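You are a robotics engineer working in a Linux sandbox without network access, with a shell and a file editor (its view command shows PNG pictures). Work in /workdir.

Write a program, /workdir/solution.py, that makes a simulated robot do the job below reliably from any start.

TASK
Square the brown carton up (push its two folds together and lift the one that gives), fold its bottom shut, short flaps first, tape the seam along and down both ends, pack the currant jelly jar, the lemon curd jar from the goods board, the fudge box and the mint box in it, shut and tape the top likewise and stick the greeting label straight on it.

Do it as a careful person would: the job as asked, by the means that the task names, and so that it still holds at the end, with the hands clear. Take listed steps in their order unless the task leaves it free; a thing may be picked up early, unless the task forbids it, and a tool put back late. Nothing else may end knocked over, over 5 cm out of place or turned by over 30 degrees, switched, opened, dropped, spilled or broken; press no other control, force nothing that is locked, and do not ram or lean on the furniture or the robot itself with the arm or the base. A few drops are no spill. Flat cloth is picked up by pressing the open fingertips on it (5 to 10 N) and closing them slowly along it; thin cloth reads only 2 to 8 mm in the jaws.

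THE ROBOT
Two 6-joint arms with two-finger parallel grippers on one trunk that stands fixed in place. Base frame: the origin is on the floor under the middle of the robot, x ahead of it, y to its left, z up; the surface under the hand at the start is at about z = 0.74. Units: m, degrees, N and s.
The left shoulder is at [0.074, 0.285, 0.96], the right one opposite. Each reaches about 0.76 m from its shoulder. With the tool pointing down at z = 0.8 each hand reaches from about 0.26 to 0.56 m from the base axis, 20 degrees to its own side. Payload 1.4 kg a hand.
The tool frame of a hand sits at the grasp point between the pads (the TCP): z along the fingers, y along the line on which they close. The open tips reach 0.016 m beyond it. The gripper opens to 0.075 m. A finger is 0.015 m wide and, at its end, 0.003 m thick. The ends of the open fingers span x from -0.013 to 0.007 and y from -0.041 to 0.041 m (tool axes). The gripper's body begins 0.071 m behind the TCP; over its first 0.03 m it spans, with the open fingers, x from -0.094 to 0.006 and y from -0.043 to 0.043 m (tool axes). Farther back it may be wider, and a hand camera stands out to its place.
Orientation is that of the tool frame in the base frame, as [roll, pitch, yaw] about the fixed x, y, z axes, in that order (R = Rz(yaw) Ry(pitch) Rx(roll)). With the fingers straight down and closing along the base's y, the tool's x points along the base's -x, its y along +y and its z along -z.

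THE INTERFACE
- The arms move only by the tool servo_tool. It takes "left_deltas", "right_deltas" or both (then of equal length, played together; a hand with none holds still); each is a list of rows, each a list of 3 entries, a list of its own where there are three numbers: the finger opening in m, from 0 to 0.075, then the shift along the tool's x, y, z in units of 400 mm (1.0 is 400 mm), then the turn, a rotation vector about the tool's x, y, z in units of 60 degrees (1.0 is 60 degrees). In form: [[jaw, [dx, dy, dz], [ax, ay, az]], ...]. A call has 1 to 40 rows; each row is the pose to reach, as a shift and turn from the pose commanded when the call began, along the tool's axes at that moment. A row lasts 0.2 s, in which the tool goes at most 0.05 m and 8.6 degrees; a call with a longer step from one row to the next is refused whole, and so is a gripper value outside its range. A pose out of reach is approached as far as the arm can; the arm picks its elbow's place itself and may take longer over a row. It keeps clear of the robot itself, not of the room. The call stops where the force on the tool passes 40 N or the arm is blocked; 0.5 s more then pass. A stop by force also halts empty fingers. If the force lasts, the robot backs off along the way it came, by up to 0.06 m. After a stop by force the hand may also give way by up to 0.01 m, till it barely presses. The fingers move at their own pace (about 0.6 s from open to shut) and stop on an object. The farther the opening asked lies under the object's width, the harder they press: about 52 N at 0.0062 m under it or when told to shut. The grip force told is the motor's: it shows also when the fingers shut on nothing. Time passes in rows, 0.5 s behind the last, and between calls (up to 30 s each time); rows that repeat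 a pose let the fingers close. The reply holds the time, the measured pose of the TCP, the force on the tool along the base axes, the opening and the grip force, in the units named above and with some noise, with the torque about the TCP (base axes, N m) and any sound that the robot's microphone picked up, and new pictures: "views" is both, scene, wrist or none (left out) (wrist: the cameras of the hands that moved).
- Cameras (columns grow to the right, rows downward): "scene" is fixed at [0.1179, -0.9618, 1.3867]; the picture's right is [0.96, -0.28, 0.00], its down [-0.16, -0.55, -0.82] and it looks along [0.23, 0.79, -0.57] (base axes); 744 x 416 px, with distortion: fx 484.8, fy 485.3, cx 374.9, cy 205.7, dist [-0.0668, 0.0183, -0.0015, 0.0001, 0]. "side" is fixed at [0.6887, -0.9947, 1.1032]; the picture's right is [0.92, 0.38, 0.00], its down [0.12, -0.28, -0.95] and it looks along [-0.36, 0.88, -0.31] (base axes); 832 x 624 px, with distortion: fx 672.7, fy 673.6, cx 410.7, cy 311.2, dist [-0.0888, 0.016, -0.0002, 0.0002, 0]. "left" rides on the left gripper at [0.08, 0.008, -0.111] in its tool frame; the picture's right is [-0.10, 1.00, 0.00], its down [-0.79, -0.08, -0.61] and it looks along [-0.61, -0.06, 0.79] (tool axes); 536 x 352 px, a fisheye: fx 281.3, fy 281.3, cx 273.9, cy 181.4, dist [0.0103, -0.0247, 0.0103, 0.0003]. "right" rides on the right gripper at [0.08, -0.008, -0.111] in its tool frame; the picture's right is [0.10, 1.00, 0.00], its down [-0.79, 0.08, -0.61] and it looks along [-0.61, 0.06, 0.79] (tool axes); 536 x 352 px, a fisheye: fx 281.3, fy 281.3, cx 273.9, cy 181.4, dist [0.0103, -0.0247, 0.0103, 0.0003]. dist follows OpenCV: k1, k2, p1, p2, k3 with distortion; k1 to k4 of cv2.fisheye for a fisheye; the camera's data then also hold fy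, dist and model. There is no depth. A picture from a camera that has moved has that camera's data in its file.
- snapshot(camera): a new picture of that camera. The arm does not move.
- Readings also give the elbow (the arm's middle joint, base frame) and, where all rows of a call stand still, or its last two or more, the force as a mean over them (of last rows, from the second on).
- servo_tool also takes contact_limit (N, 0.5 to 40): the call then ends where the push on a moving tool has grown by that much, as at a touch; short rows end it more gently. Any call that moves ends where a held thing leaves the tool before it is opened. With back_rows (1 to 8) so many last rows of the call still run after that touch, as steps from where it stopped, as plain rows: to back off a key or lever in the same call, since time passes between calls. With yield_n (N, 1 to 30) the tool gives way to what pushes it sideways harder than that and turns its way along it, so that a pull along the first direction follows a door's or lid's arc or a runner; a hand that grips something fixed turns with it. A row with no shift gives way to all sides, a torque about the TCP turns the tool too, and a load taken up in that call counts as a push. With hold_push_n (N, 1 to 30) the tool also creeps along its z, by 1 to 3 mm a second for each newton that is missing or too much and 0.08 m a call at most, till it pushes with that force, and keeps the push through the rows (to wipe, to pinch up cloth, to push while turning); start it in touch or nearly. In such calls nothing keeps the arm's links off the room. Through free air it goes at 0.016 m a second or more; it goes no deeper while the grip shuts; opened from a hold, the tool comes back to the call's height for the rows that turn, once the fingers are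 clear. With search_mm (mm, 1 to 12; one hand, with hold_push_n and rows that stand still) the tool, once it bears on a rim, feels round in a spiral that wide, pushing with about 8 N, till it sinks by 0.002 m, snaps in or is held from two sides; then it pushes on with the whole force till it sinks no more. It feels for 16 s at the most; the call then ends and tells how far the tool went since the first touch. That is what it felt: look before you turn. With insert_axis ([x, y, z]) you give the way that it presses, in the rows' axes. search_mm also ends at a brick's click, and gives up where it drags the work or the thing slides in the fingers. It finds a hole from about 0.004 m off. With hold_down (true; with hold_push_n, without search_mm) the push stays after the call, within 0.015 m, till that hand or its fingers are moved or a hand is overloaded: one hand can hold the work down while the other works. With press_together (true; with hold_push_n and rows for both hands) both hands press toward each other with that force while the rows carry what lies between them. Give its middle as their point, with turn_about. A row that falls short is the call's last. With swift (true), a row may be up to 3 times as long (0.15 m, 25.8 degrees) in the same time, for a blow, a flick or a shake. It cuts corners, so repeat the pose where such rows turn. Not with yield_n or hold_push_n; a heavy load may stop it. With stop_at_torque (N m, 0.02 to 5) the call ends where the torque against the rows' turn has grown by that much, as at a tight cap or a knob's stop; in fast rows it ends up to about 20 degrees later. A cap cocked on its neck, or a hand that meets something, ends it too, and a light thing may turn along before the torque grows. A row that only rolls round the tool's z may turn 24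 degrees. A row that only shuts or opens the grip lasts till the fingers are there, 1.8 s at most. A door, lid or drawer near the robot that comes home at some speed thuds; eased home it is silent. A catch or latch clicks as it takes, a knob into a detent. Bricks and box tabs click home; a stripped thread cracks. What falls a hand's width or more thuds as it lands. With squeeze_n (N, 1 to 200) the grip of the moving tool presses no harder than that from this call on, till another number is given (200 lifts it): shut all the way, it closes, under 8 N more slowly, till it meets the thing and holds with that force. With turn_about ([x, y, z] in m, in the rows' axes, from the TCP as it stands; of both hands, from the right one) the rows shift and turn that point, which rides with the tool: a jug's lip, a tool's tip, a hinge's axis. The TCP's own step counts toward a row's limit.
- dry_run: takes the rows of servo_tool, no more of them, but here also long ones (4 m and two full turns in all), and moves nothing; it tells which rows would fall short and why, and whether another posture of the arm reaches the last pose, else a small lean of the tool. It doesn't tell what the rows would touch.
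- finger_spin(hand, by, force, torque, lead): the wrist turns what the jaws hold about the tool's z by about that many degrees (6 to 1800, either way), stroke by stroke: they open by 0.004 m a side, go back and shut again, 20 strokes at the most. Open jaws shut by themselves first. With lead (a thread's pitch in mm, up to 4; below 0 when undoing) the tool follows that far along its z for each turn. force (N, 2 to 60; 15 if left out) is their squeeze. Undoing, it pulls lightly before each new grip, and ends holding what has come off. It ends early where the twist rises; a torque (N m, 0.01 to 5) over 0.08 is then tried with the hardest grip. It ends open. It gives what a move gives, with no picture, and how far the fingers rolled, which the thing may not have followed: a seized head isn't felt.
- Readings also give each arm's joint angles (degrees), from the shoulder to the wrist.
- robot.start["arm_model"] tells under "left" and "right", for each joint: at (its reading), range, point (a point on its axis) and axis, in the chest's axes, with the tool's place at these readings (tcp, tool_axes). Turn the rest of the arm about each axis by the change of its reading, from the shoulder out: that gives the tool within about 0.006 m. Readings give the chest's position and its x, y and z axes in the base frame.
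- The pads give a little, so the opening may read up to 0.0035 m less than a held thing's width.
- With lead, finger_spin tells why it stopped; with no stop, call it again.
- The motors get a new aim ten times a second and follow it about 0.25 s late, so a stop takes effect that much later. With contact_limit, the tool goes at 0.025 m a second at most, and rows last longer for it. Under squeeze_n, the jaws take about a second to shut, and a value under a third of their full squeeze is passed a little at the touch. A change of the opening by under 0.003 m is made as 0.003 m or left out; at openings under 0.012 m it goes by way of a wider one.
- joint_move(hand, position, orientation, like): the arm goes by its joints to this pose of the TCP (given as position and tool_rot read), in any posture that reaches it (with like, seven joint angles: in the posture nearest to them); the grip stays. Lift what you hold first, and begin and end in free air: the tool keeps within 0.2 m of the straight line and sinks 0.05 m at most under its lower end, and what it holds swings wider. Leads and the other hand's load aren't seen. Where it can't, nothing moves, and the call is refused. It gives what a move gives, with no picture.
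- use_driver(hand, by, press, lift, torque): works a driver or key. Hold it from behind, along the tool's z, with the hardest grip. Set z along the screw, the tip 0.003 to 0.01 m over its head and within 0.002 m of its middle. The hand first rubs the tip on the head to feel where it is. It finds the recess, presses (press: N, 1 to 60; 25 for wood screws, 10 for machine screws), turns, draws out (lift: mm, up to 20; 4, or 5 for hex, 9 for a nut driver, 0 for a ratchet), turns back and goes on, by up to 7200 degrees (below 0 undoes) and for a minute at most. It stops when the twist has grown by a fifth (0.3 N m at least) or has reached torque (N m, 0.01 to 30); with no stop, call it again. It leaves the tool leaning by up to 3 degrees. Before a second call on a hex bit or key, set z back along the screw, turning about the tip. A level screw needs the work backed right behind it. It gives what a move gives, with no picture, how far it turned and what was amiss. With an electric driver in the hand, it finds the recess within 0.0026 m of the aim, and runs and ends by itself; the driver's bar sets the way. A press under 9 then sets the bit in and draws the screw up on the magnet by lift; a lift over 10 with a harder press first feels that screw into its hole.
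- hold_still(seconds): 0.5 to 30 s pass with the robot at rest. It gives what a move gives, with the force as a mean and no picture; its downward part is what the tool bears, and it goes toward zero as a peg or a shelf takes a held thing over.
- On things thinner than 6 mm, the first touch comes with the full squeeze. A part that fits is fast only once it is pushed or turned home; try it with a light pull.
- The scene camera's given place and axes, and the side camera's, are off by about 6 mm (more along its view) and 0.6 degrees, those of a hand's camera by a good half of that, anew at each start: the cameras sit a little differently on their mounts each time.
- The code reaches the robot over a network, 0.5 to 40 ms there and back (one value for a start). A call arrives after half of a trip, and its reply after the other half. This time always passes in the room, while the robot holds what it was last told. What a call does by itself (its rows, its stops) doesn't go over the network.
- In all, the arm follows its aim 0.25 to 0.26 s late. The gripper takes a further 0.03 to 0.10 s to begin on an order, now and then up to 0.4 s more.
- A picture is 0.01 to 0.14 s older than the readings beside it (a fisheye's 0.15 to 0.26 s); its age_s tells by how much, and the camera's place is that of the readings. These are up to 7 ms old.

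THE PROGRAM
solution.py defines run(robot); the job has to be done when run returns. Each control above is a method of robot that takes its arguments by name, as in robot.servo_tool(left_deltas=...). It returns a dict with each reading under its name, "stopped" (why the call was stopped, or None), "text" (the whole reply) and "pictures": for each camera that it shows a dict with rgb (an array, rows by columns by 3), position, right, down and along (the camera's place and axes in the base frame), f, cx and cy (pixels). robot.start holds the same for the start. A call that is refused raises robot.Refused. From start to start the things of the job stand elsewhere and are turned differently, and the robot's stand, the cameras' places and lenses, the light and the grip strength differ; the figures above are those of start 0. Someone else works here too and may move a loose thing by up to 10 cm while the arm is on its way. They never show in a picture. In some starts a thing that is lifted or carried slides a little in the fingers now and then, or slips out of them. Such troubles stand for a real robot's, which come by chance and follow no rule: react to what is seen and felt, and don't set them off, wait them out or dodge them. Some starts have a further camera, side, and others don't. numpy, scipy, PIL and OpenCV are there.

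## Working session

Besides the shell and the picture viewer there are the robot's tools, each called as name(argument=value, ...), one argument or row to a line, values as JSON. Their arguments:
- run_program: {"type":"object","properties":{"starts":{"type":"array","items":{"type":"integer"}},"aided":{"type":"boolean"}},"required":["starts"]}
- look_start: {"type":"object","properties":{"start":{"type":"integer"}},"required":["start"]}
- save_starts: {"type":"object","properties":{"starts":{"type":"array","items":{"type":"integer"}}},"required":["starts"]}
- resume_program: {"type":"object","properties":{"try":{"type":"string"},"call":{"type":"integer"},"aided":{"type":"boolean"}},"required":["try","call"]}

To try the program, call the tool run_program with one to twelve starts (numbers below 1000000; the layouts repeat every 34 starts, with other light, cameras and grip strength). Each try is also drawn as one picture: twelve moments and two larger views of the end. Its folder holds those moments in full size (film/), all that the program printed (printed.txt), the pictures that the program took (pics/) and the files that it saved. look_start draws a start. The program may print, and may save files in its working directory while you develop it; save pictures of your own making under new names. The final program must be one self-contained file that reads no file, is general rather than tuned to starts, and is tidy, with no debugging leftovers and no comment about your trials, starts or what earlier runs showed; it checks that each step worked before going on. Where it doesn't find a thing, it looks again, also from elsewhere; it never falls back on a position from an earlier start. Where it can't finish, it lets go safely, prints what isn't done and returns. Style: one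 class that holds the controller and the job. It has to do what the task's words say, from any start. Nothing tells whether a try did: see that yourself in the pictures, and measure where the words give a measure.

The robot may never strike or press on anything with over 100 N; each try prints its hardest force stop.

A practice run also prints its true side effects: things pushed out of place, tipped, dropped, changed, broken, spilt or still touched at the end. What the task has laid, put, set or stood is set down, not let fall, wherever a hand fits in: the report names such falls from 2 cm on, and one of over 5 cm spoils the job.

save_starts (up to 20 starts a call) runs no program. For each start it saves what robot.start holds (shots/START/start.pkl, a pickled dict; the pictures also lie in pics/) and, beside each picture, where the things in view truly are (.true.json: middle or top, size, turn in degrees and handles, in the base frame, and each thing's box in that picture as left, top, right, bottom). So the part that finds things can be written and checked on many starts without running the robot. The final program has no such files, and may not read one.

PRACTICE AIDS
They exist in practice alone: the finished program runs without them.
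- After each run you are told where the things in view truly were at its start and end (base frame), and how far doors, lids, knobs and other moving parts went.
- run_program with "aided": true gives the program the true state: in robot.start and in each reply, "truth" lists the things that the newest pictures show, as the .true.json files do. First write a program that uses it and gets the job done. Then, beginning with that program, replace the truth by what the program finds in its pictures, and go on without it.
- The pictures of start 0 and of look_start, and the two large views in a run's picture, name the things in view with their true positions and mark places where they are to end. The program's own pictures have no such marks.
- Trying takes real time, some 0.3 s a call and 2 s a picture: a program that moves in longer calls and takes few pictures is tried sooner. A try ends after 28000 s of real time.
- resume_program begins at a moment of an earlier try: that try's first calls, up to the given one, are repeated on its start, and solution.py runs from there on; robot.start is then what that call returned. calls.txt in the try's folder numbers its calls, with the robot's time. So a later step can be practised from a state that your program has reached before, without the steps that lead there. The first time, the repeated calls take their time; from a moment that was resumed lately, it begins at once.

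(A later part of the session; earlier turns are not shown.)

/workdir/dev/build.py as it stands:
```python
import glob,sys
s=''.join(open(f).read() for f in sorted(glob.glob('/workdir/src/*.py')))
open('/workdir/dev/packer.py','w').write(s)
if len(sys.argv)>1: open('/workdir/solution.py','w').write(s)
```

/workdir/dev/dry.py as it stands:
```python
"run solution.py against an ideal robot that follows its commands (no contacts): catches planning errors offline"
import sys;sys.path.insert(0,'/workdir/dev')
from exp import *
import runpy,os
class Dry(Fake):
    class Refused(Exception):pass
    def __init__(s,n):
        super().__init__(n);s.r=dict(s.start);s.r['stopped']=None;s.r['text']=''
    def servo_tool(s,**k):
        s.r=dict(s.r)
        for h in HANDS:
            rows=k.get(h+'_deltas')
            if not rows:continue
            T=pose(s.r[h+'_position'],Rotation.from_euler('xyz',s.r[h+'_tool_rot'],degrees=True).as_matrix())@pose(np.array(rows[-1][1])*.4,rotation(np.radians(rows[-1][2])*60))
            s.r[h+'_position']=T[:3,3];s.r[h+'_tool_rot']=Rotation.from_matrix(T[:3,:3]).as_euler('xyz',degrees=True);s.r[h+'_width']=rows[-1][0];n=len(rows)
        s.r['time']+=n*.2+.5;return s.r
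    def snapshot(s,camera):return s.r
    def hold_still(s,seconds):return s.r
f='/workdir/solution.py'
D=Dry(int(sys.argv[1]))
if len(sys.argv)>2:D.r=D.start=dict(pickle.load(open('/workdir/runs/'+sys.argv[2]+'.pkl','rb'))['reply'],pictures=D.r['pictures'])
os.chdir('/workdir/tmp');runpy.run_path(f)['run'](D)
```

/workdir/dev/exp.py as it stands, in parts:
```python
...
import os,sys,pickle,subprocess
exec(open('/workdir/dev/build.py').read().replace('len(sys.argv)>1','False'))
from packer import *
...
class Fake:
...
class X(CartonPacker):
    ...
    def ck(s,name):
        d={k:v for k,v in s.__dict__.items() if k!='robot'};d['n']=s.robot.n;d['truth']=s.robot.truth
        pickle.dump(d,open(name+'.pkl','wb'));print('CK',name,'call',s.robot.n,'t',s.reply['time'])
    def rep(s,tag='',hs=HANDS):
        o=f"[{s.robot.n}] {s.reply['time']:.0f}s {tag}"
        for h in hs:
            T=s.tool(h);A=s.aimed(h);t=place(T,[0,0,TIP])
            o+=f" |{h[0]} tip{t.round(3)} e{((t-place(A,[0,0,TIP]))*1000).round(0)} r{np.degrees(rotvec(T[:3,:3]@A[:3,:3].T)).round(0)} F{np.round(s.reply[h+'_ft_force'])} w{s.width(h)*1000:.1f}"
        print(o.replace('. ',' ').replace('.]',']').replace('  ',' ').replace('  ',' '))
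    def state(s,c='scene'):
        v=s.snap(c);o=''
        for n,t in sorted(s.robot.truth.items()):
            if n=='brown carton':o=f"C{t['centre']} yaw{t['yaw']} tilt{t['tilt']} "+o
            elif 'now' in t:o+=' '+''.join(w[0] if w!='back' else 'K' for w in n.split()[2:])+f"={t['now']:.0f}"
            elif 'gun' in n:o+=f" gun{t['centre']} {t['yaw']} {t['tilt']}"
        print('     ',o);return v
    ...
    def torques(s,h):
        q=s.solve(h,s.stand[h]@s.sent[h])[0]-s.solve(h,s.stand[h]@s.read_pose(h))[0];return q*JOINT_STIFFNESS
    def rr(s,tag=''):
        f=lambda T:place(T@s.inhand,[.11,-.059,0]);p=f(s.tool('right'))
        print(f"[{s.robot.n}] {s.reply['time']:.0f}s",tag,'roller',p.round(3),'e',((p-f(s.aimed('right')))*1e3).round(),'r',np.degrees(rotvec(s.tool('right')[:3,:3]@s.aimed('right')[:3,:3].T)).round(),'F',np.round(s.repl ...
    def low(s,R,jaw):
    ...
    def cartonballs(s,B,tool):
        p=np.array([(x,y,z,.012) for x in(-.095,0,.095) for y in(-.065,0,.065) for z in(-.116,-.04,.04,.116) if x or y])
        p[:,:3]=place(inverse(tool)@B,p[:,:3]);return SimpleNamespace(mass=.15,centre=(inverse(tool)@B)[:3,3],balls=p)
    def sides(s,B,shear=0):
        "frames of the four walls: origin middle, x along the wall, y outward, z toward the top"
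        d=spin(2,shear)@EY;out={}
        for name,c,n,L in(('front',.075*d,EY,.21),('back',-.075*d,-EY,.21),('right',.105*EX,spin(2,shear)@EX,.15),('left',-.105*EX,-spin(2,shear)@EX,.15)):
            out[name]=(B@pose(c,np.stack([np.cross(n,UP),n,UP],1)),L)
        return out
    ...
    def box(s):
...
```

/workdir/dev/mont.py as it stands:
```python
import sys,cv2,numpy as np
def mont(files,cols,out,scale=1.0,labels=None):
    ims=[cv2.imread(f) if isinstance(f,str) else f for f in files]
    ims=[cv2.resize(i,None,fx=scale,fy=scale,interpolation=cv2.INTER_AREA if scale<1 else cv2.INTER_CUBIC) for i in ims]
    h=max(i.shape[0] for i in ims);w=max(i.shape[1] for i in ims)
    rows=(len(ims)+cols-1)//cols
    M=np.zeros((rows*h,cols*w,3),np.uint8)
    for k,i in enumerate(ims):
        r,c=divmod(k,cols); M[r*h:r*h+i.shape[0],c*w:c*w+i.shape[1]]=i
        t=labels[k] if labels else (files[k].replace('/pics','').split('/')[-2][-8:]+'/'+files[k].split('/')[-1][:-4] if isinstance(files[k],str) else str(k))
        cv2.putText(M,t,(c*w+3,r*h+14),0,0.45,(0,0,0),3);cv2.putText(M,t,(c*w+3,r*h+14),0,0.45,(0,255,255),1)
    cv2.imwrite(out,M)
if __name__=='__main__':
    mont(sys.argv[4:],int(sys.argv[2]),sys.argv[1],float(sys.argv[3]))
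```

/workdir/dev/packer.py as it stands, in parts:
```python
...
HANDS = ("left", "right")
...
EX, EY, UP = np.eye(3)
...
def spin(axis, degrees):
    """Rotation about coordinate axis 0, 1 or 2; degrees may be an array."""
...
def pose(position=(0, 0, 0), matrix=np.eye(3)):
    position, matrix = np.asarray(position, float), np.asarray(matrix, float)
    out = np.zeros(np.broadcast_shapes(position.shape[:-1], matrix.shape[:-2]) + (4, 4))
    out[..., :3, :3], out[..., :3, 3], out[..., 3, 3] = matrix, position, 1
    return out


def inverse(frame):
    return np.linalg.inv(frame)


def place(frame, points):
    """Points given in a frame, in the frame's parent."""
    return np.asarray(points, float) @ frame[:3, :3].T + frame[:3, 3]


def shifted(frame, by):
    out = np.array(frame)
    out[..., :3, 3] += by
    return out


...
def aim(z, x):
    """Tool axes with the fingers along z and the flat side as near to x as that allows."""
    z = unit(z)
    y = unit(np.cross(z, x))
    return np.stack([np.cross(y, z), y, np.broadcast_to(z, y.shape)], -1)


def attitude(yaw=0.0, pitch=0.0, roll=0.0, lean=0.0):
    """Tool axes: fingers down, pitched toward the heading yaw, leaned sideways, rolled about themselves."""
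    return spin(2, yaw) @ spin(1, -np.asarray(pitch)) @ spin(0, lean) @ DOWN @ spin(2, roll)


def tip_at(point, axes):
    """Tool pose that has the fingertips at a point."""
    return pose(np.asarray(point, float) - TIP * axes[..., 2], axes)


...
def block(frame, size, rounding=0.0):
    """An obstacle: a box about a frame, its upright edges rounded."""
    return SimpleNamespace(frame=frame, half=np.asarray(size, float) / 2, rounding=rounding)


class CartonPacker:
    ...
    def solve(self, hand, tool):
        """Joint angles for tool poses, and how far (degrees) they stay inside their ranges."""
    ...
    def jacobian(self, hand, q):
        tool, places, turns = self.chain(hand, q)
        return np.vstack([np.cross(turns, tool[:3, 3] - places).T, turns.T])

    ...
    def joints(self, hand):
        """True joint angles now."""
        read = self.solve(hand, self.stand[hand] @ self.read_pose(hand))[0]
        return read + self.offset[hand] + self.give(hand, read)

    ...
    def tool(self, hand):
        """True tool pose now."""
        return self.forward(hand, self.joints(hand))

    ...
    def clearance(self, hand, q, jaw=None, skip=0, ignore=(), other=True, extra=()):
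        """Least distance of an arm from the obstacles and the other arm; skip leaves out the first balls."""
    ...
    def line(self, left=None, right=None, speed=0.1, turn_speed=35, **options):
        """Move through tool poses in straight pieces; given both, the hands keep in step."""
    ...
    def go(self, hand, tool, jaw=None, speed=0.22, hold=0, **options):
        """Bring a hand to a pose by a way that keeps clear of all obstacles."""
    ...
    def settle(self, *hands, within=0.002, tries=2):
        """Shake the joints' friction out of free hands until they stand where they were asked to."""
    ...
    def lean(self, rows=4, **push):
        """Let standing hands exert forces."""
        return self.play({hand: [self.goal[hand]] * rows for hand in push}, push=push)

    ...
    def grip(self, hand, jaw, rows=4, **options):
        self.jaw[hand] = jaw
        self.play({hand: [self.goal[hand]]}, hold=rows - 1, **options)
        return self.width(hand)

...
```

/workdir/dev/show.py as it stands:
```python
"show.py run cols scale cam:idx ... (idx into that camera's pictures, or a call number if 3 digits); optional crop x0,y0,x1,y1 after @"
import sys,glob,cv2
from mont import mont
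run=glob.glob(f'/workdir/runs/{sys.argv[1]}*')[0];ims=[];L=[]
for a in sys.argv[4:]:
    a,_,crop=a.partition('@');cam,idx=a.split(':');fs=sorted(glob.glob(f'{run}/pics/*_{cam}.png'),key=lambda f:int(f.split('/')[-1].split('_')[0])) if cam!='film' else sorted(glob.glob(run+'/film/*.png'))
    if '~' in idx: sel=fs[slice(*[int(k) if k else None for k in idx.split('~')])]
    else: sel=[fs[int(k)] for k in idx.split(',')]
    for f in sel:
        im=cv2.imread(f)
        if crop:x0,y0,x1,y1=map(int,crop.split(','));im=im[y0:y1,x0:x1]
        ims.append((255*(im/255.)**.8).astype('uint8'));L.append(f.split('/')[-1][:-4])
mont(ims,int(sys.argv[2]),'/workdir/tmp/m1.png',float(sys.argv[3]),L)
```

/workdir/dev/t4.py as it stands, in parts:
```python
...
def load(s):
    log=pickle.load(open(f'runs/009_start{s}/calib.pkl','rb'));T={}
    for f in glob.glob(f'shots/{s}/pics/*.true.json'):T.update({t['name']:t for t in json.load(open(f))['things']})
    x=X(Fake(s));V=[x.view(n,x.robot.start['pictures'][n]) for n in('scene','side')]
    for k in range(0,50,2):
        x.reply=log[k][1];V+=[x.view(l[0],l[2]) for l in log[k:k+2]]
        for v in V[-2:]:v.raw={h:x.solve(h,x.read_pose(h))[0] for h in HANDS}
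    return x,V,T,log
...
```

```bash
cd /workdir && cat > solution.py <<'E'
import sys;sys.path.insert(0,'/workdir/dev')
from exp import *
def run(robot):
    b=X(robot,'028_start3/p1');del b.obstacles['c'];B=b.box()
    F,L=b.sides(B,b.shear)['left']
    th=np.radians(49)
    T=F@tip_at([.012,0,-.126+.026],aim(np.cos(th)*UP+np.sin(th)*EX,-EX));G=inverse(B)@T
    rim=place(F,[0,0,-.123]);Y=pose(rim)@pose(matrix=spin(2,-25))@pose(-rim)
    T=Y@T;z=T[:3,2];print(np.degrees(b.solve('right',T)[0]).round(),b.solve('right',T)[1],b.clearance('right',b.solve('right',T)[0],jaw=.06))
    b.go('right',shifted(T,-.05*z),.06);b.settle('right');b.line(right=T,speed=.05);b.settle('right');b.rep('at',['right']);b.state('side')
    b.grip('right',0,squeeze_n=20);b.grip('right',0,squeeze_n=200);b.rep('gripped',['right']);b.state('side');b.box();b.ck('g')
    clear=lambda:[b.obstacles.pop(k) for k in list(b.obstacles) if k.startswith('c ')]
    clear();b.load['right']=b.cartonballs(Y@B,T)
    b.line(right=shifted(T,.04*UP),speed=.05);b.rep('up',['right']);b.state('side');b.box();clear()
    E=pose([.45,-.17,.74+.128],spin(2,165)@spin(0,180))@G
    b.go('right',shifted(E,.02*UP),speed=.15);b.rep('over',['right']);b.state('side');b.box();clear();b.ck('over')
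    b.line(right=E,speed=.03);b.load['right']=None;b.state('side');b.grip('right',.04);b.line(right=shifted(E,-.05*E[:3,2]));b.state('side');b.box();b.ck('p3')
E
python3 dev/dry.py 3 028_start3/p1 2>&1 | cut -c1-200 | tail -30
```

```text
box [ 0.478 -0.174  0.817] x [ 0.05 -1.    0.  ] z [1.   0.05 0.  ] shear 13.3 res 0.0044
[  58.   27.  136.   -4.  127. -102.] 23.814325908282918 0.015232635169248256
[52] 83s at |r tip[ 0.372 -0.082 0.804] e[ 0 -1 -1] r[-0 0 -0] F[-2 2 -0] w60.0
      C[0.476, -0.157, 0.742] yaw-87.0 tilt0  Kbf=-1 Ktf=0 Kw=103 fbf=-0 lbf=0 rbf=2 rtf=-0 rw=77
[55] 85s gripped |r tip[ 0.372 -0.082 0.804] e[ 0 -1 -1] r[-0 0 -0] F[-2 2 -0] w0.0
      C[0.476, -0.157, 0.742] yaw-87.0 tilt0  Kbf=-1 Ktf=0 Kw=103 fbf=-0 lbf=0 rbf=2 rtf=-0 rw=77
box [ 0.478 -0.174  0.817] x [ 0.05 -1.    0.  ] z [1.   0.05 0.  ] shear 13.3 res 0.0044
CK g call 56 t 85.20000000000002
[57] 87s up |r tip[ 0.377 -0.082 0.855] e[ 5 -1 10] r[-1 -2 -0] F[-2 2 -0] w0.0
      C[0.476, -0.157, 0.742] yaw-87.0 tilt0  Kbf=-1 Ktf=0 Kw=103 fbf=-0 lbf=0 rbf=2 rtf=-0 rw=77
box [ 0.478 -0.174  0.817] x [ 0.05 -1.    0.  ] z [1.   0.05 0.  ] shear 13.3 res 0.0044
[59] 92s over |r tip[ 0.556 -0.185 0.993] e[-1 1 5] r[ 1 0 -1] F[-2 2 -0] w0.0
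      C[0.476, -0.157, 0.742] yaw-87.0 tilt0  Kbf=-1 Ktf=0 Kw=103 fbf=-0 lbf=0 rbf=2 rtf=-0 rw=77
box [ 0.478 -0.174  0.817] x [ 0.05 -1.    0.  ] z [1.   0.05 0.  ] shear 13.3 res 0.0044
CK over call 60 t 92.40000000000002
      C[0.476, -0.157, 0.742] yaw-87.0 tilt0  Kbf=-1 Ktf=0 Kw=103 fbf=-0 lbf=0 rbf=2 rtf=-0 rw=77
      C[0.476, -0.157, 0.742] yaw-87.0 tilt0  Kbf=-1 Ktf=0 Kw=103 fbf=-0 lbf=0 rbf=2 rtf=-0 rw=77
box [ 0.478 -0.174  0.817] x [ 0.05 -1.    0.  ] z [1.   0.05 0.  ] shear 13.3 res 0.0044
CK p3 call 65 t 96.10000000000001
```

resume_program(
  try="028_start3",
  call=47,
  aided=true,
)

```text
start 3: the program ran to its end; ended at 100 s after 17 calls; force stops 0; side effects: none; picture: runs/036_start3/film.png
truly, at the start (base frame, m): brown carton middle [0.469, -0.156, 0.742], turned -86.0 degrees; currant jelly jar middle [0.5, 0.061, 0.784], turned 170.0 degrees; brown carton inside top [0.425, -0.159, 0.818], turned -86.0 degrees; lemon curd jar middle [0.411, 0.077, 0.784], turned 170.0 degrees; fudge box middle [0.516, 0.155, 0.769], turned 170.0 degrees; mint box middle [0.427, 0.17, 0.769], turned 170.0 degrees; greeting label middle [0.71, 0.081, 0.815], turned -79.0 degrees; brown carton left bottom flap middle [0.382, -0.132, 0.748], turned to 0.0 degrees (shut 90.0, open 0.0); brown carton front bottom flap middle [0.38, -0.162, 0.742], turned to 0.0 degrees (shut 90.0, open 0.0); brown carton left wall middle [0.467, -0.126, 0.748], turned to 2.0 degrees (shut 90.0, open 0.0); brown carton back bottom flap middle [0.391, -0.312, 0.751], turned to 0.0 degrees (shut 90.0, open 0.0); brown carton right bottom flap middle [0.397, -0.341, 0.744], turned to -0.0 degrees (shut 90.0, open 0.0); brown carton left top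 flap middle [0.552, -0.12, 0.748], turned to 0.0 degrees (shut 90.0, open 0.0); goods board middle [0.463, 0.115, 0.744], turned 170.0 degrees; brown carton back wall middle [0.479, -0.305, 0.751], turned to 178.0 degrees (shut 90.0, open 0.0); brown carton front top flap middle [0.558, -0.15, 0.742], turned to 0.0 degrees (shut 90.0, open 0.0)
truly, at the end (base frame, m): brown carton middle [0.495, -0.078, 0.866], turned 159.0 degrees; currant jelly jar middle [0.5, 0.061, 0.784], turned 170.0 degrees; brown carton inside top [0.468, -0.15, 0.911], turned 159.0 degrees; lemon curd jar middle [0.411, 0.077, 0.784], turned 170.0 degrees; fudge box middle [0.516, 0.155, 0.769], turned 170.0 degrees; mint box middle [0.427, 0.17, 0.769], turned 170.0 degrees; greeting label middle [0.71, 0.081, 0.815], turned -79.0 degrees; brown carton left bottom flap middle [0.558, -0.183, 0.951], turned to -0.1 degrees (shut 90.0, open 0.0); brown carton back bottom flap middle [0.422, -0.213, 0.955], turned to -0.9 degrees (shut 90.0, open 0.0); brown carton left wall middle [0.558, -0.183, 0.866], turned to 82.0 degrees (shut 90.0, open 0.0); brown carton front bottom flap middle [0.495, -0.078, 0.955], turned to 0.1 degrees (shut 90.0, open 0.0); brown carton back wall middle [0.422, -0.213, 0.866], turned to 98.0 degrees (shut 90.0, open 0.0); brown carton right bottom flap middle [0.359, -0.108, 0.951], turned to 1.3 degrees (shut 90.0, open 0.0); brown carton left top flap middle [0.558, -0.183, 0.781], turned to 0.0 degrees (shut 90.0, open 0.0); brown carton back top flap middle [0.422, -0.213, 0.778], turned to -0.0 degrees (shut 90.0, open 0.0); brown carton right wall middle [0.358, -0.107, 0.866], turned to 82.0 degrees (shut 90.0, open 0.0)
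truly, parts that move: brown carton left bottom flap turns from 90 (shut) to 0 (open) degrees: 0 at the start, -4.7 to 0.2 on the way, -0.1 at the end; brown carton front bottom flap turns from 90 (shut) to 0 (open) degrees: 0 at the start, -0.1 to 0.1 on the way, 0.1 at the end; brown carton left wall turns from 90 (shut) to 0 (open) degrees: 2 at the start, 2 to 87.5 on the way, 82 at the end; brown carton back bottom flap turns from 90 (shut) to 0 (open) degrees: 0 at the start, -0.9 to 0 on the way, -0.9 at the end; brown carton right bottom flap turns from 90 (shut) to 0 (open) degrees: -0 at the start, -0 to 1.5 on the way, 1.3 at the end; brown carton left top flap turns from 90 (shut) to 0 (open) degrees: 0 at the start, 0 to 0 on the way, 0 at the end; brown carton back wall turns from 90 (shut) to 0 (open) degrees: 178 at the start, 92.5 to 178 on the way, 98 at the end; brown carton front top flap turns from 90 (shut) to 0 (open) degrees: 0 at the start, 0 to 1 on the way, 1 at the end
box [ 0.478 -0.174  0.817] x [ 0.05 -1.    0.  ] z [1.   0.05 0.  ] shear 13.3 res 0.0044
[  58.   27.  136.   -4.  127. -102.] 23.814325908282918 0.015232635169248256
[51] 82s at |r tip[ 0.373 -0.082 0.805] e[ 0 -1 -0] r[-0 0 -0] F[-1 -0 -2] w60.4
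      C[0.476, -0.157, 0.742] yaw-87.0 tilt0  Kbf=-1 Kw=103 fbf=-0 ftf=0 lbf=0 ltf=0 lw=77 rbf=2
[54] 88s gripped |r tip[ 0.376 -0.077 0.809] e[3 4 4] r[ 1 -1 0] F[1 0 1] w2.6
      C[0.438, -0.195, 0.742] yaw-110.0 tilt0  Kbf=-1 Kw=105 fbf=0 ftf=1 lbf=-2 ltf=0 lw=75 rbf=1
box [ 0.432 -0.212  0.816] x [-0.33 -0.94  0.  ] z [ 0.94 -0.33 -0.  ] shear 14.7 res 0.0045
CK g call 55 t 87.5
[56] 89s up |r tip[ 0.374 -0.081 0.846] e[1 0 1] r[-1 -1 0] F[ 0 2 -3] w2.6
      C[0.435, -0.2, 0.76] yaw-111.0 tilt10  Kbf=-1 Ktf=0 Kw=92 fbf=0 ftf=1 lbf=-1 ltf=0 lw=88 rbf=1
box [ 0.43  -0.216  0.835] x [-0.34 -0.92 -0.18] z [ 0.94 -0.35  0.  ] shear 2.5 res 0.0049
[58] 96s over |r tip[ 0.557 -0.187 0.985] e[-0 -1 -3] r[ 0 1 -0] F[ 9 -2 1] w2.5
      C[0.495, -0.086, 0.877] yaw159.0 tilt91  Kbf=-1 Ktf=0 Kw=97 fbf=0 ftf=1 lbf=-5 ltf=0 lw=83 rbf=1
box [ 0.459 -0.153  0.874] x [-0.93  0.37 -0.08] z [ 0.08 -0.02 -1.  ] shear 7.2 res 0.0045
CK over call 59 t 95.5
      C[0.492, -0.085, 0.871] yaw159.0 tilt92  Kbf=-1 Kw=98 fbf=0 ftf=1 lbf=-0 ltf=0 lw=82 rbf=1 rw=82
      C[0.495, -0.078, 0.866] yaw159.0 tilt90  Kbf=-1 Ktf=-0 Kw=98 fbf=0 lbf=-0 ltf=0 lw=82 rbf=1 rw=82
box [ 0.459 -0.146  0.866] x [-0.94  0.35 -0.01] z [ 0.01 -0.01 -1.  ] shear 8.0 res 0.0045
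CK p3 call 64 t 99.5
```

```bash
cd /workdir/dev; rm -f ../tmp/m1.png; python3 show.py 036 3 0.55 side:-6~
```

```text
(no output)
```

View /workdir/tmp/m1.png

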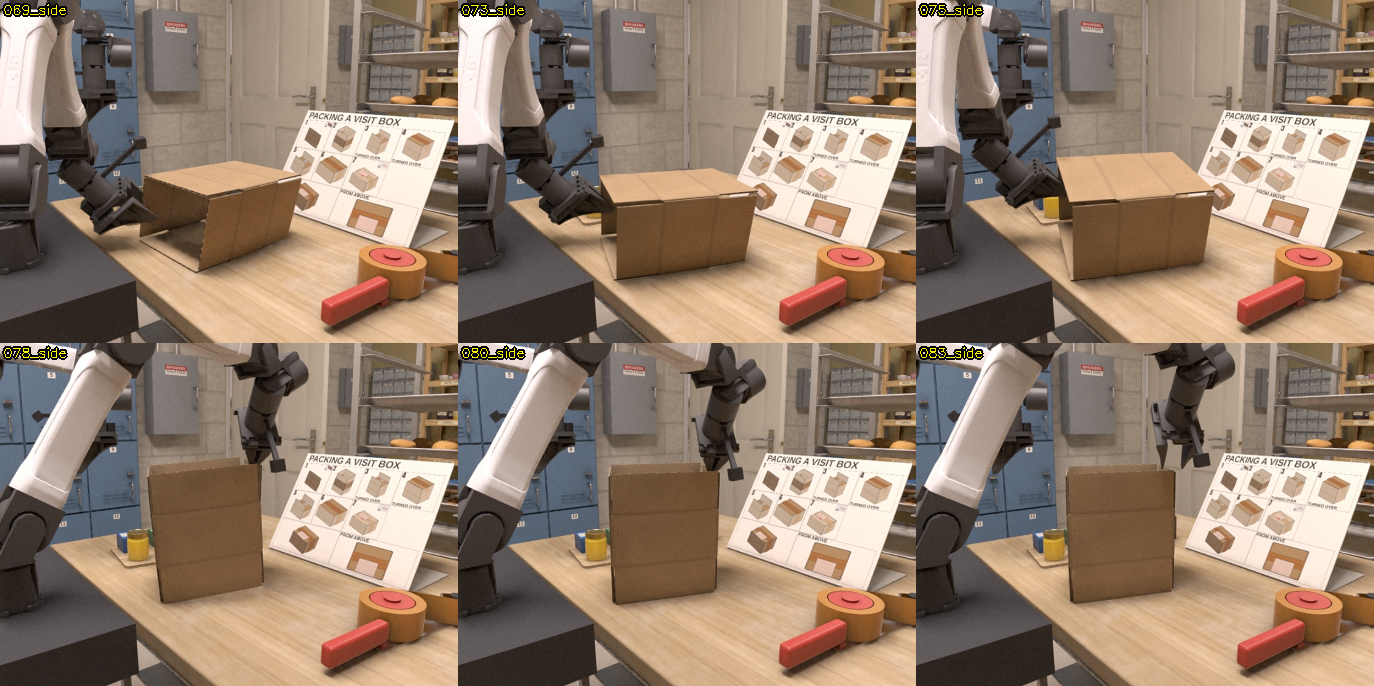

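```bash
cd /workdir
cat >> dev/exp.py <<'E'
    def clear(s):
        for k in[k for k in s.obstacles if k.startswith('c ')]:del s.obstacles[k]
    def flapframe(s,end,name,a):
        "origin hinge middle, x along hinge, y outward normal, z along the flap"
        F,L=s.sides(s.B,s.shear)[name]
        if end=='bottom':F=F@pose(matrix=spin(1,180))
        return F@pose([0,0,.0505],spin(0,a))
    def foldplan(s,hand,end,name,angles,r=.06,xs=(-.04,-.02,0,.02,.04),other=False,ignore=(),verbose=True):
        g=np.array(np.meshgrid(np.arange(-180,180,20),np.arange(0,61,10),np.arange(-180,180,20),xs,indexing='ij')).reshape(4,-1)
        R=attitude(*g[:3]);r=np.broadcast_to(r,len(angles));Fs=[s.flapframe(end,name,a) for a in angles]
        T=np.stack([tip_at(place(F,np.c_[g[3],0*g[3]+.005,0*g[3]+k]),R) for F,k in zip(Fs,r)],1)
        q,m=s.solve(hand,T);m=m.min(1);k=np.flatnonzero((m>3)&(np.abs(np.diff(q,axis=1)).max((1,2))<1.5));k=k[np.argsort(-m[k])][:1500]
        c=np.min([s.clearance(hand,q[k,j],jaw=0,skip=14,other=other,ignore=[f'c {end} {name}',*ignore],extra=[block(F@pose([0,0,.037]),[.15,.0035,.075])]) for j,F in enumerate(Fs)],0)*1e3
        v=np.minimum(np.minimum(m[k],20),c*2)-abs(g[3][k])*50+.02*c;i=k[np.argmax(v)]
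        if verbose:print('fold',hand,name,g[:,i],'m',m[i].round(),'c',c[np.argmax(v)].round(),'x',R[i][:,0].round(2),'z',R[i][:,2].round(2))
        return lambda a,rr=r[0],out=0:tip_at(place(s.flapframe(end,name,a),[g[3][i],.005+out,rr]),R[i])
E
cat > solution.py <<'E'
import sys;sys.path.insert(0,'/workdir/dev')
from exp import *
def run(robot):
    b=X(robot,'036_start3/p3');B=b.B
    R=b.foldplan('right','bottom','left',[0,45,90,120],r=[.06,.06,.05,.045])
    L=b.foldplan('left','bottom','right',[0,45,90],r=.06,other=b.solve('right',R(90))[0])
    b.go('right',R(0,.06,.015),0);b.go('left',L(0,.06,.015),0);b.settle(*HANDS);b.state('side');b.ck('near')
    last=0
    for a in(0,10,20,40,60,90):
        A=np.linspace(last,a,4)[1:];b.line([L(x) for x in A],[R(x) for x in A],speed=.04,hold=1);b.rep(a);b.state('side');last=a
        if a in(20,60,90):
            last=max(a-65,-5);A=np.linspace(a,last,4)[1:];b.line([L(x) for x in A],[R(x) for x in A],speed=.06,hold=1);b.rep(last);b.state('side')
    b.ck('f90')
E
python3 dev/dry.py 3 036_start3/p3 2>&1 | grep -v "^      C" | cut -c1-200 | tail -30
```

```text
fold right left [ 40.  30. -80.   0.] m 21.0 c 11.0 x [ 0.52 -0.85 -0.09] z [ 0.38  0.32 -0.87]
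fold left right [-60.    60.    80.     0.02] m 35.0 c 10.0 x [ 0.81  0.57 -0.15] z [ 0.43 -0.75 -0.5 ]
CK near call 69 t 110.90000000000002
[70] 112s 0 |l tip[ 0.366 -0.089 0.972] e[ 1 -1 -3] r[ 1 0 -0] F[1 0 0] w0.0 |r tip[ 0.56 -0.184 0.974] e[-1 1 -3] r[-0 0 -0] F[ 2 0 -2] w0.0
[72] 114s 10 |l tip[ 0.375 -0.094 0.972] e[ 1 -1 -3] r[ 1 0 -0] F[1 0 0] w0.0 |r tip[ 0.55 -0.179 0.974] e[-1 1 -3] r[-0 0 -0] F[ 2 0 -2] w0.0
[74] 115s 20 |l tip[ 0.384 -0.099 0.97 ] e[ 1 -1 -3] r[ 1 0 -0] F[1 0 0] w0.0 |r tip[ 0.541 -0.174 0.972] e[-1 1 -3] r[-0 0 -0] F[ 2 0 -2] w0.0
[76] 116s -5 |l tip[ 0.359 -0.085 0.974] e[-1 1 -0] r[-0 -0 0] F[1 0 0] w0.0 |r tip[ 0.566 -0.187 0.971] e[ 1 -0 -6] r[0 1 0] F[ 2 0 -2] w0.0
[78] 118s 40 |l tip[ 0.402 -0.109 0.963] e[ 2 -2 -1] r[ 0 -0 -0] F[1 0 0] w0.0 |r tip[ 0.525 -0.165 0.963] e[-1 1 -2] r[-0 0 -0] F[ 2 0 -2] w0.0
[80] 120s 60 |l tip[ 0.415 -0.116 0.949] e[ 2 -2 -1] r[ 0 -0 -0] F[1 0 0] w0.0 |r tip[ 0.512 -0.158 0.949] e[-1 1 -2] r[ 0 0 -0] F[ 2 0 -2] w0.0
[82] 121s -5 |l tip[ 0.359 -0.085 0.974] e[-1 1 -0] r[-0 -0 0] F[1 0 0] w0.0 |r tip[ 0.566 -0.187 0.971] e[ 1 -0 -6] r[0 1 0] F[ 2 0 -2] w0.0
[84] 125s 90 |l tip[ 0.424 -0.121 0.919] e[ 2 -2 -1] r[ 0 -0 -0] F[1 0 0] w0.0 |r tip[ 0.502 -0.153 0.919] e[-1 1 -2] r[ 0 0 -0] F[ 2 0 -2] w0.0
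[86] 127s 25 |l tip[ 0.385 -0.099 0.969] e[-2 2 -2] r[0 0 0] F[1 0 0] w0.0 |r tip[ 0.539 -0.172 0.968] e[ 1 0 -5] r[0 1 0] F[ 2 0 -2] w0.0
CK f90 call 87 t 127.00000000000003
```

resume_program(
  try="036_start3",
  call=64,
  aided=true,
)

```text
start 3: the program ran to its end; ended at 130 s after 23 calls; force stops 0; side effects: none; picture: runs/037_start3/film.png
truly, at the start (base frame, m): brown carton middle [0.469, -0.156, 0.742], turned -86.0 degrees; currant jelly jar middle [0.5, 0.061, 0.784], turned 170.0 degrees; brown carton inside top [0.425, -0.159, 0.818], turned -86.0 degrees; lemon curd jar middle [0.411, 0.077, 0.784], turned 170.0 degrees; fudge box middle [0.516, 0.155, 0.769], turned 170.0 degrees; mint box middle [0.427, 0.17, 0.769], turned 170.0 degrees; greeting label middle [0.71, 0.081, 0.815], turned -79.0 degrees; brown carton left bottom flap middle [0.382, -0.132, 0.748], turned to 0.0 degrees (shut 90.0, open 0.0); brown carton front bottom flap middle [0.38, -0.162, 0.742], turned to 0.0 degrees (shut 90.0, open 0.0); brown carton left wall middle [0.467, -0.126, 0.748], turned to 2.0 degrees (shut 90.0, open 0.0); brown carton back bottom flap middle [0.391, -0.312, 0.751], turned to 0.0 degrees (shut 90.0, open 0.0); brown carton right bottom flap middle [0.397, -0.341, 0.744], turned to -0.0 degrees (shut 90.0, open 0.0); brown carton left top flap middle [0.552, -0.12, 0.748], turned to 0.0 degrees (shut 90.0, open 0.0); goods board middle [0.463, 0.115, 0.744], turned 170.0 degrees; brown carton back wall middle [0.479, -0.305, 0.751], turned to 178.0 degrees (shut 90.0, open 0.0); brown carton front top flap middle [0.558, -0.15, 0.742], turned to 0.0 degrees (shut 90.0, open 0.0)
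truly, at the end (base frame, m): brown carton middle [0.396, -0.123, 0.866], turned -148.0 degrees; currant jelly jar middle [0.5, 0.061, 0.784], turned 170.0 degrees; brown carton inside top [0.437, -0.188, 0.911], turned -148.0 degrees; lemon curd jar middle [0.411, 0.077, 0.784], turned 170.0 degrees; fudge box middle [0.516, 0.155, 0.769], turned 170.0 degrees; mint box middle [0.427, 0.17, 0.769], turned 170.0 degrees; greeting label middle [0.71, 0.081, 0.815], turned -79.0 degrees; brown carton front bottom flap middle [0.396, -0.123, 0.955], turned to -0.8 degrees (shut 90.0, open 0.0); brown carton left bottom flap middle [0.488, -0.144, 0.951], turned to 1.4 degrees (shut 90.0, open 0.0); brown carton left wall middle [0.488, -0.144, 0.866], turned to 58.1 degrees (shut 90.0, open 0.0); brown carton back bottom flap middle [0.4, -0.277, 0.955], turned to -0.9 degrees (shut 90.0, open 0.0); brown carton right bottom flap middle [0.308, -0.256, 0.951], turned to 1.3 degrees (shut 90.0, open 0.0); brown carton front top flap middle [0.397, -0.124, 0.778], turned to 1.5 degrees (shut 90.0, open 0.0); brown carton back wall middle [0.4, -0.276, 0.866], turned to 121.9 degrees (shut 90.0, open 0.0); brown carton left top flap middle [0.489, -0.144, 0.782], turned to -1.1 degrees (shut 90.0, open 0.0); brown carton right wall middle [0.307, -0.256, 0.866], turned to 58.1 degrees (shut 90.0, open 0.0)
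truly, parts that move: brown carton left bottom flap turns from 90 (shut) to 0 (open) degrees: 0 at the start, -5.4 to 7.6 on the way, 1.4 at the end; brown carton front bottom flap turns from 90 (shut) to 0 (open) degrees: 0 at the start, -3.7 to 0.2 on the way, -0.8 at the end; brown carton left wall turns from 90 (shut) to 0 (open) degrees: 2 at the start, 2 to 87.5 on the way, 58.1 at the end; brown carton back bottom flap turns from 90 (shut) to 0 (open) degrees: 0 at the start, -0.9 to 0 on the way, -0.9 at the end; brown carton right bottom flap turns from 90 (shut) to 0 (open) degrees: -0 at the start, -0 to 5 on the way, 1.3 at the end; brown carton left top flap turns from 90 (shut) to 0 (open) degrees: 0 at the start, -1.1 to 0 on the way, -1.1 at the end; brown carton back wall turns from 90 (shut) to 0 (open) degrees: 178 at the start, 92.5 to 178 on the way, 121.9 at the end; brown carton front top flap turns from 90 (shut) to 0 (open) degrees: 0 at the start, 0 to 5.5 on the way, 1.5 at the end
ght [-60.    60.    80.     0.02] m 35.0 c 10.0 x [ 0.81  0.57 -0.15] z [ 0.43 -0.75 -0.5 ]
      C[0.494, -0.083, 0.866] yaw161.0 tilt90  Kbf=-1 Kw=99 fbf=0 lbf=0 ltf=0 lw=81 rbf=1 rtf=-0 rw=81
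CK near call 69 t 112.5
[70] 114s 0 |l tip[ 0.363 -0.087 0.972] e[-2 1 -3] r[-0 0 -0] F[-3 2 -0] w0.0 |r tip[ 0.568 -0.186 0.98 ] e[ 8 -2 3] r[-0 -1 -0] F[ 5 -1 2] w0.0
      C[0.491, -0.081, 0.866] yaw161.0 tilt90  Kbf=-1 Kw=100 fbf=0 lbf=4 ltf=0 lw=80 rbf=2 rtf=-0 rw=80
[72] 116s 10 |l tip[ 0.368 -0.091 0.969] e[-6 1 -6] r[ 0 1 -0] F[-4 3 -0] w0.0 |r tip[ 0.562 -0.184 0.982] e[11 -5 5] r[-0 -2 -1] F[5 0 1] w0.0
      C[0.494, -0.087, 0.866] yaw163.0 tilt90  Kbf=-1 Kw=104 fbf=0 lbf=8 ltf=0 lw=76 rbf=5 rtf=-0 rw=76
[74] 117s 20 |l tip[ 0.378 -0.096 0.968] e[-5 2 -5] r[ 0 1 -0] F[-3 3 0] w0.0 |r tip[ 0.554 -0.178 0.982] e[12 -4 7] r[-0 -3 -1] F[ 6 -0 2] w0.0
      C[0.487, -0.104, 0.866] yaw173.0 tilt90  Kbf=-1 Kw=120 fbf=-2 lbf=8 ltf=0 lw=60 rbf=4 rtf=-0 rw=60
[76] 118s -5 |l tip[ 0.36 -0.086 0.972] e[ 0 -0 -3] r[0 0 0] F[ 2 -2 -1] w0.0 |r tip[ 0.565 -0.187 0.977] e[-1 -0 0] r[-0 -0 -0] F[-4 -1 -2] w0.0
      C[0.483, -0.102, 0.866] yaw173.0 tilt90  Kbf=-1 Kw=119 fbf=-2 lbf=1 ltf=0 lw=61 rbf=1 rtf=-0 rw=61
[78] 120s 40 |l tip[ 0.387 -0.111 0.958] e[-13 -4 -7] r[ 1 2 -2] F[-5 3 1] w0.0 |r tip[ 0.547 -0.171 0.983] e[21 -6 17] r[-0 -5 -1] F[ 7 -1 3] w0.0
      C[0.495, -0.118, 0.866] yaw176.0 tilt90  Kbf=-1 Kw=141 fbf=-4 lbf=7 ltf=0 lw=39 rbf=2 rtf=-0 rw=39
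[80] 122s 60 |l tip[ 0.41 -0.111 0.944] e[-3 3 -6] r[ 1 1 -0] F[-2 4 -0] w0.0 |r tip[ 0.541 -0.16 0.984] e[28 -2 33] r[ 0 -8 -1] F[4 0 5] w0.0
      C[0.489, -0.116, 0.866] yaw-178.0 tilt90  Kbf=-1 Kw=146 fbf=-3 ftf=1 lbf=6 lw=34 rbf=1 rtf=-0 rw=34
[82] 124s -5 |l tip[ 0.361 -0.086 0.972] e[ 0 -1 -2] r[ 0 0 -0] F[ 1 -2 1] w0.0 |r tip[ 0.564 -0.188 0.975] e[-1 -1 -1] r[-0 0 -0] F[-5 -0 -2] w0.0
      C[0.427, -0.098, 0.866] yaw-169.0 tilt90  Kbf=-1 Kw=122 fbf=-1 ftf=1 lbf=1 ltf=0 lw=58 rbf=1 rw=58
[84] 128s 90 |l tip[ 0.42 -0.117 0.917] e[-2 3 -4] r[1 1 0] F[-4 3 1] w0.0 |r tip[ 0.537 -0.156 0.967] e[33 -3 46] r[ 2 -10 -2] F[ 4 -3 9] w0.0
      C[0.419, -0.121, 0.866] yaw-148.0 tilt90  Kbf=-1 Kw=128 fbf=0 ftf=6 lbf=2 ltf=-1 lw=52 rbf=1 rw=52
[86] 130s 25 |l tip[ 0.389 -0.101 0.97 ] e[ 1 -0 -1] r[-0 -0 -0] F[ 2 -2 -0] w0.0 |r tip[ 0.537 -0.173 0.973] e[-1 -1 -1] r[-0 0 -0] F[-3 -0 -2] w0.0
      C[0.396, -0.123, 0.866] yaw-148.0 tilt90  Kbf=-1 Kw=122 fbf=-1 ftf=2 lbf=1 ltf=-1 lw=58 rbf=1 rw=58
CK f90 call 87 t 129.6
```

```bash
cd /workdir/dev; rm -f ../tmp/m1.png; python3 show.py 037 3 0.55 side:-9,-7,-5,-4,-2,-1
```

```text
(no output)
```

View /workdir/tmp/m1.png

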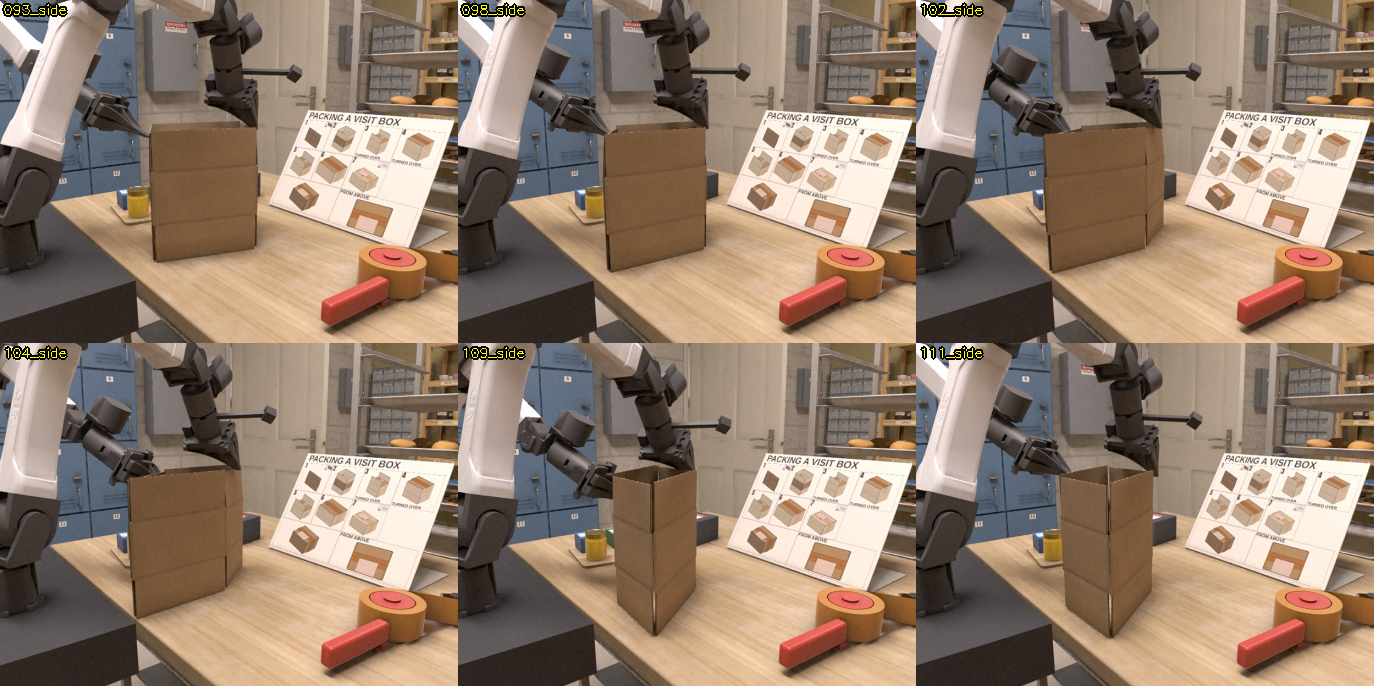

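```bash
cd /workdir
cat > solution.py <<'E'
import sys;sys.path.insert(0,'/workdir/dev')
from exp import *
def run(robot):
    b=X(robot,'036_start3/p3');B=b.B;h='right'
    F=lambda a:b.flapframe('bottom','right',a)
    best=None
    for fl in(1,-1):
        G=tip_at([fl*.04,0,.053],aim(-UP,fl*EX));q,m=b.solve(h,np.array([F(a)@G for a in(0,30,60)]));print(fl,m,np.degrees(q).round())
        if best is None or m.min()>best[0]:best=(m.min(),G)
    G=best[1];T=F(0)@G
    b.go(h,shifted(T,.03*UP),.03);b.settle(h);b.line(right=T,speed=.05);b.settle(h);b.grip(h,0);b.state('side')
    b.bearing[h]=place(inverse(G),[0,0,0]);b.lean(right=-7*UP);b.state('side');b.ck('g')
    def tq():
        q=b.joints(h);J=b.jacobian(h,q);w=np.linalg.solve(J.T,b.torques(h));H=F(0);p=b.tool(h)[:3,3]
        t=np.array(b.reply['right_torque']);f=np.array(b.reply['right_ft_force'])
        print('    F',w[:3].round(1),'hinge torque',round((w[3:]+np.cross(p-H[:3,3],w[:3]))@H[:3,0],3),'robot',round((t+np.cross(p-H[:3,3],f))@H[:3,0],3))
    tq();last=0
    for a in(5,10,15,20,30,45,60,50,40,25,10,0):
        b.line(right=[F(x)@G for x in np.linspace(last,a,3)[1:]],speed=.04,turn_speed=15,hold=1);last=a;b.rep(a,[h]);tq();b.state('side')
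        if a==60:b.ck('a60')
E
python3 dev/dry.py 3 036_start3/p3 2>&1 | grep -v "^      C" | cut -c1-200 | head -20
```

```text
1 [-40.1807 -21.9879 -76.3551] [[ 32.  17.  85.  79.  90. 151.]
 [ 18.  42.  57. 104.  69. 132.]
 [ 10.  78.  14. 142.  57. 112.]]
-1 [ 10.1491 -15.86   -83.6741] [[ 33.  19.  83.  79.  90. -29.]
 [ 19.  43.  54. 105.  69. -47.]
 [ 11.  78.  14. 142.  56. -67.]]
Traceback (most recent call last):
  File "/workdir/dev/dry.py", line 22, in <module>
    os.chdir('/workdir/tmp');runpy.run_path(f)['run'](D)
                             ~~~~~~~~~~~~~~~~~~~~~~~~^^^
  File "/workdir/solution.py", line 11, in run
    b.go(h,shifted(T,.03*UP),.03);b.settle(h);b.line(right=T,speed=.05);b.settle(h);b.grip(h,0);b.state('side')
    ~~~~^^^^^^^^^^^^^^^^^^^^^^^^^
  File "/workdir/dev/packer.py", line 457, in go
    raise Unfinished(f"a place is out of the {hand} arm's reach")
packer.Unfinished: a place is out of the right arm's reach
```

```bash
cd /workdir && cat >> dev/exp.py <<'E'
    def gripplan(s,end,name,angles,hands=HANDS,depth=.02,other=False,verbose=True):
        L=.15 if name in('left','right') else .21;res=[]
        g=np.array(np.meshgrid(np.linspace(-L/2+.015,L/2-.015,9),np.arange(-60,61,10),[1,-1],indexing='ij')).reshape(3,-1);th=np.radians(g[1])[:,None]
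        G=tip_at(np.c_[g[0],0*g[0],0*g[0]+.075-depth],aim(-np.cos(th)*UP+np.sin(th)*EX,g[2][:,None]*EX))
        T=np.stack([s.flapframe(end,name,a)@G for a in angles],1)
        for h in hands:
            q,m=s.solve(h,T);m=m.min(1);c=s.clearance(h,q,jaw=.004,other=other,ignore=[f'c {end} {name}']).min(1)*1e3
            v=np.minimum(m,c);i=np.argmax(v);res.append((v[i],h,G[i]))
            if verbose:print('grip',name,h,g[:,i],m[i].round(),c[i].round())
        return max(res,key=lambda r:r[0])
E
cat > tmp/a.py <<'E'
import sys;sys.path.insert(0,'/workdir/dev')
from exp import *
b=X(Fake(3),'036_start3/p3')
for n in('left','right','front','back'):
  for A in((0,20,40),(0,30,60)):
    print(A);b.gripplan('bottom',n,A)
E
python3 tmp/a.py
```

```text
(0, 20, 40)
grip left left [ 0.06 60.    1.  ] -283.0 -32.0
grip left right [  0. -40.   1.] 31.0 27.0
(0, 30, 60)
grip left left [ 0.06 60.    1.  ] -283.0 -29.0
grip left right [  0.045 -20.      1.   ] 5.0 6.0
(0, 20, 40)
grip right left [ -0.06 -60.    -1.  ] -119.0 -22.0
grip right right [ 0.03 40.   -1.  ] 22.0 25.0
(0, 30, 60)
grip right left [ -0.06 -60.    -1.  ] -214.0 -23.0
grip right right [-0.06 50.   -1.  ] -2.0 -6.0
(0, 20, 40)
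grip front left [-0.0225 50.     -1.    ] 13.0 18.0
grip front right [-0.0225 30.     -1.    ] 23.0 20.0
(0, 30, 60)
grip front left [-0.09 60.   -1.  ] 9.0 -10.0
grip front right [-0.09 50.    1.  ] 19.0 -4.0
(0, 20, 40)
grip back left [  0. -60.   1.] 26.0 6.0
grip back right [  0. -50.   1.] 18.0 14.0
(0, 30, 60)
grip back left [  0.09 -60.     1.  ] 37.0 -5.0
grip back right [  0.09 -60.    -1.  ] 2.0 -4.0
```

```bash
cd /workdir && python3 - <<'E'
s=open('solution.py').read()
a=s.index("    F=lambda a");c=s.index("    b.go(h,")
s=s[:a]+"    F=lambda a:b.flapframe('bottom','left',a)\n    G=b.gripplan('bottom','left',(0,25,50),['right'])[2];T=F(0)@G\n"+s[c:]
s=s.replace("shifted(T,.03*UP)","shifted(T,-.035*T[:3,2])").replace("(5,10,15,20,30,45,60,50,40,25,10,0)","(5,10,15,20,30,40,55,45,35,20,10,0)").replace("a==60","a==55")
open('solution.py','w').write(s)
E
python3 dev/dry.py 3 036_start3/p3 2>&1 | grep -v "^      C" | cut -c1-200 | head -8
```

```text
grip left right [  0.015 -30.      1.   ] 17.0 20.0
CK g call 74 t 112.30000000000001
    F [-5.8 -0.7  0.5] hinge torque 1.278 robot -0.03
[75] 113s 5 |r tip[ 0.523 -0.2 0.939] e[-22 -7 -33] r[-3 7 -1] F[ 2 0 -2] w0.0
    F [-6.5 -1.   0.2] hinge torque 1.417 robot -0.01
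[77] 114s 10 |r tip[ 0.514 -0.197 0.936] e[-27 -6 -35] r[-2 8 -1] F[ 2 0 -2] w0.0
    F [-6.5 -1.2  0.4] hinge torque 1.359 robot 0.013
[79] 116s 15 |r tip[ 0.505 -0.194 0.932] e[-31 -6 -38] r[-2 9 -1] F[ 2 0 -2] w0.0
```

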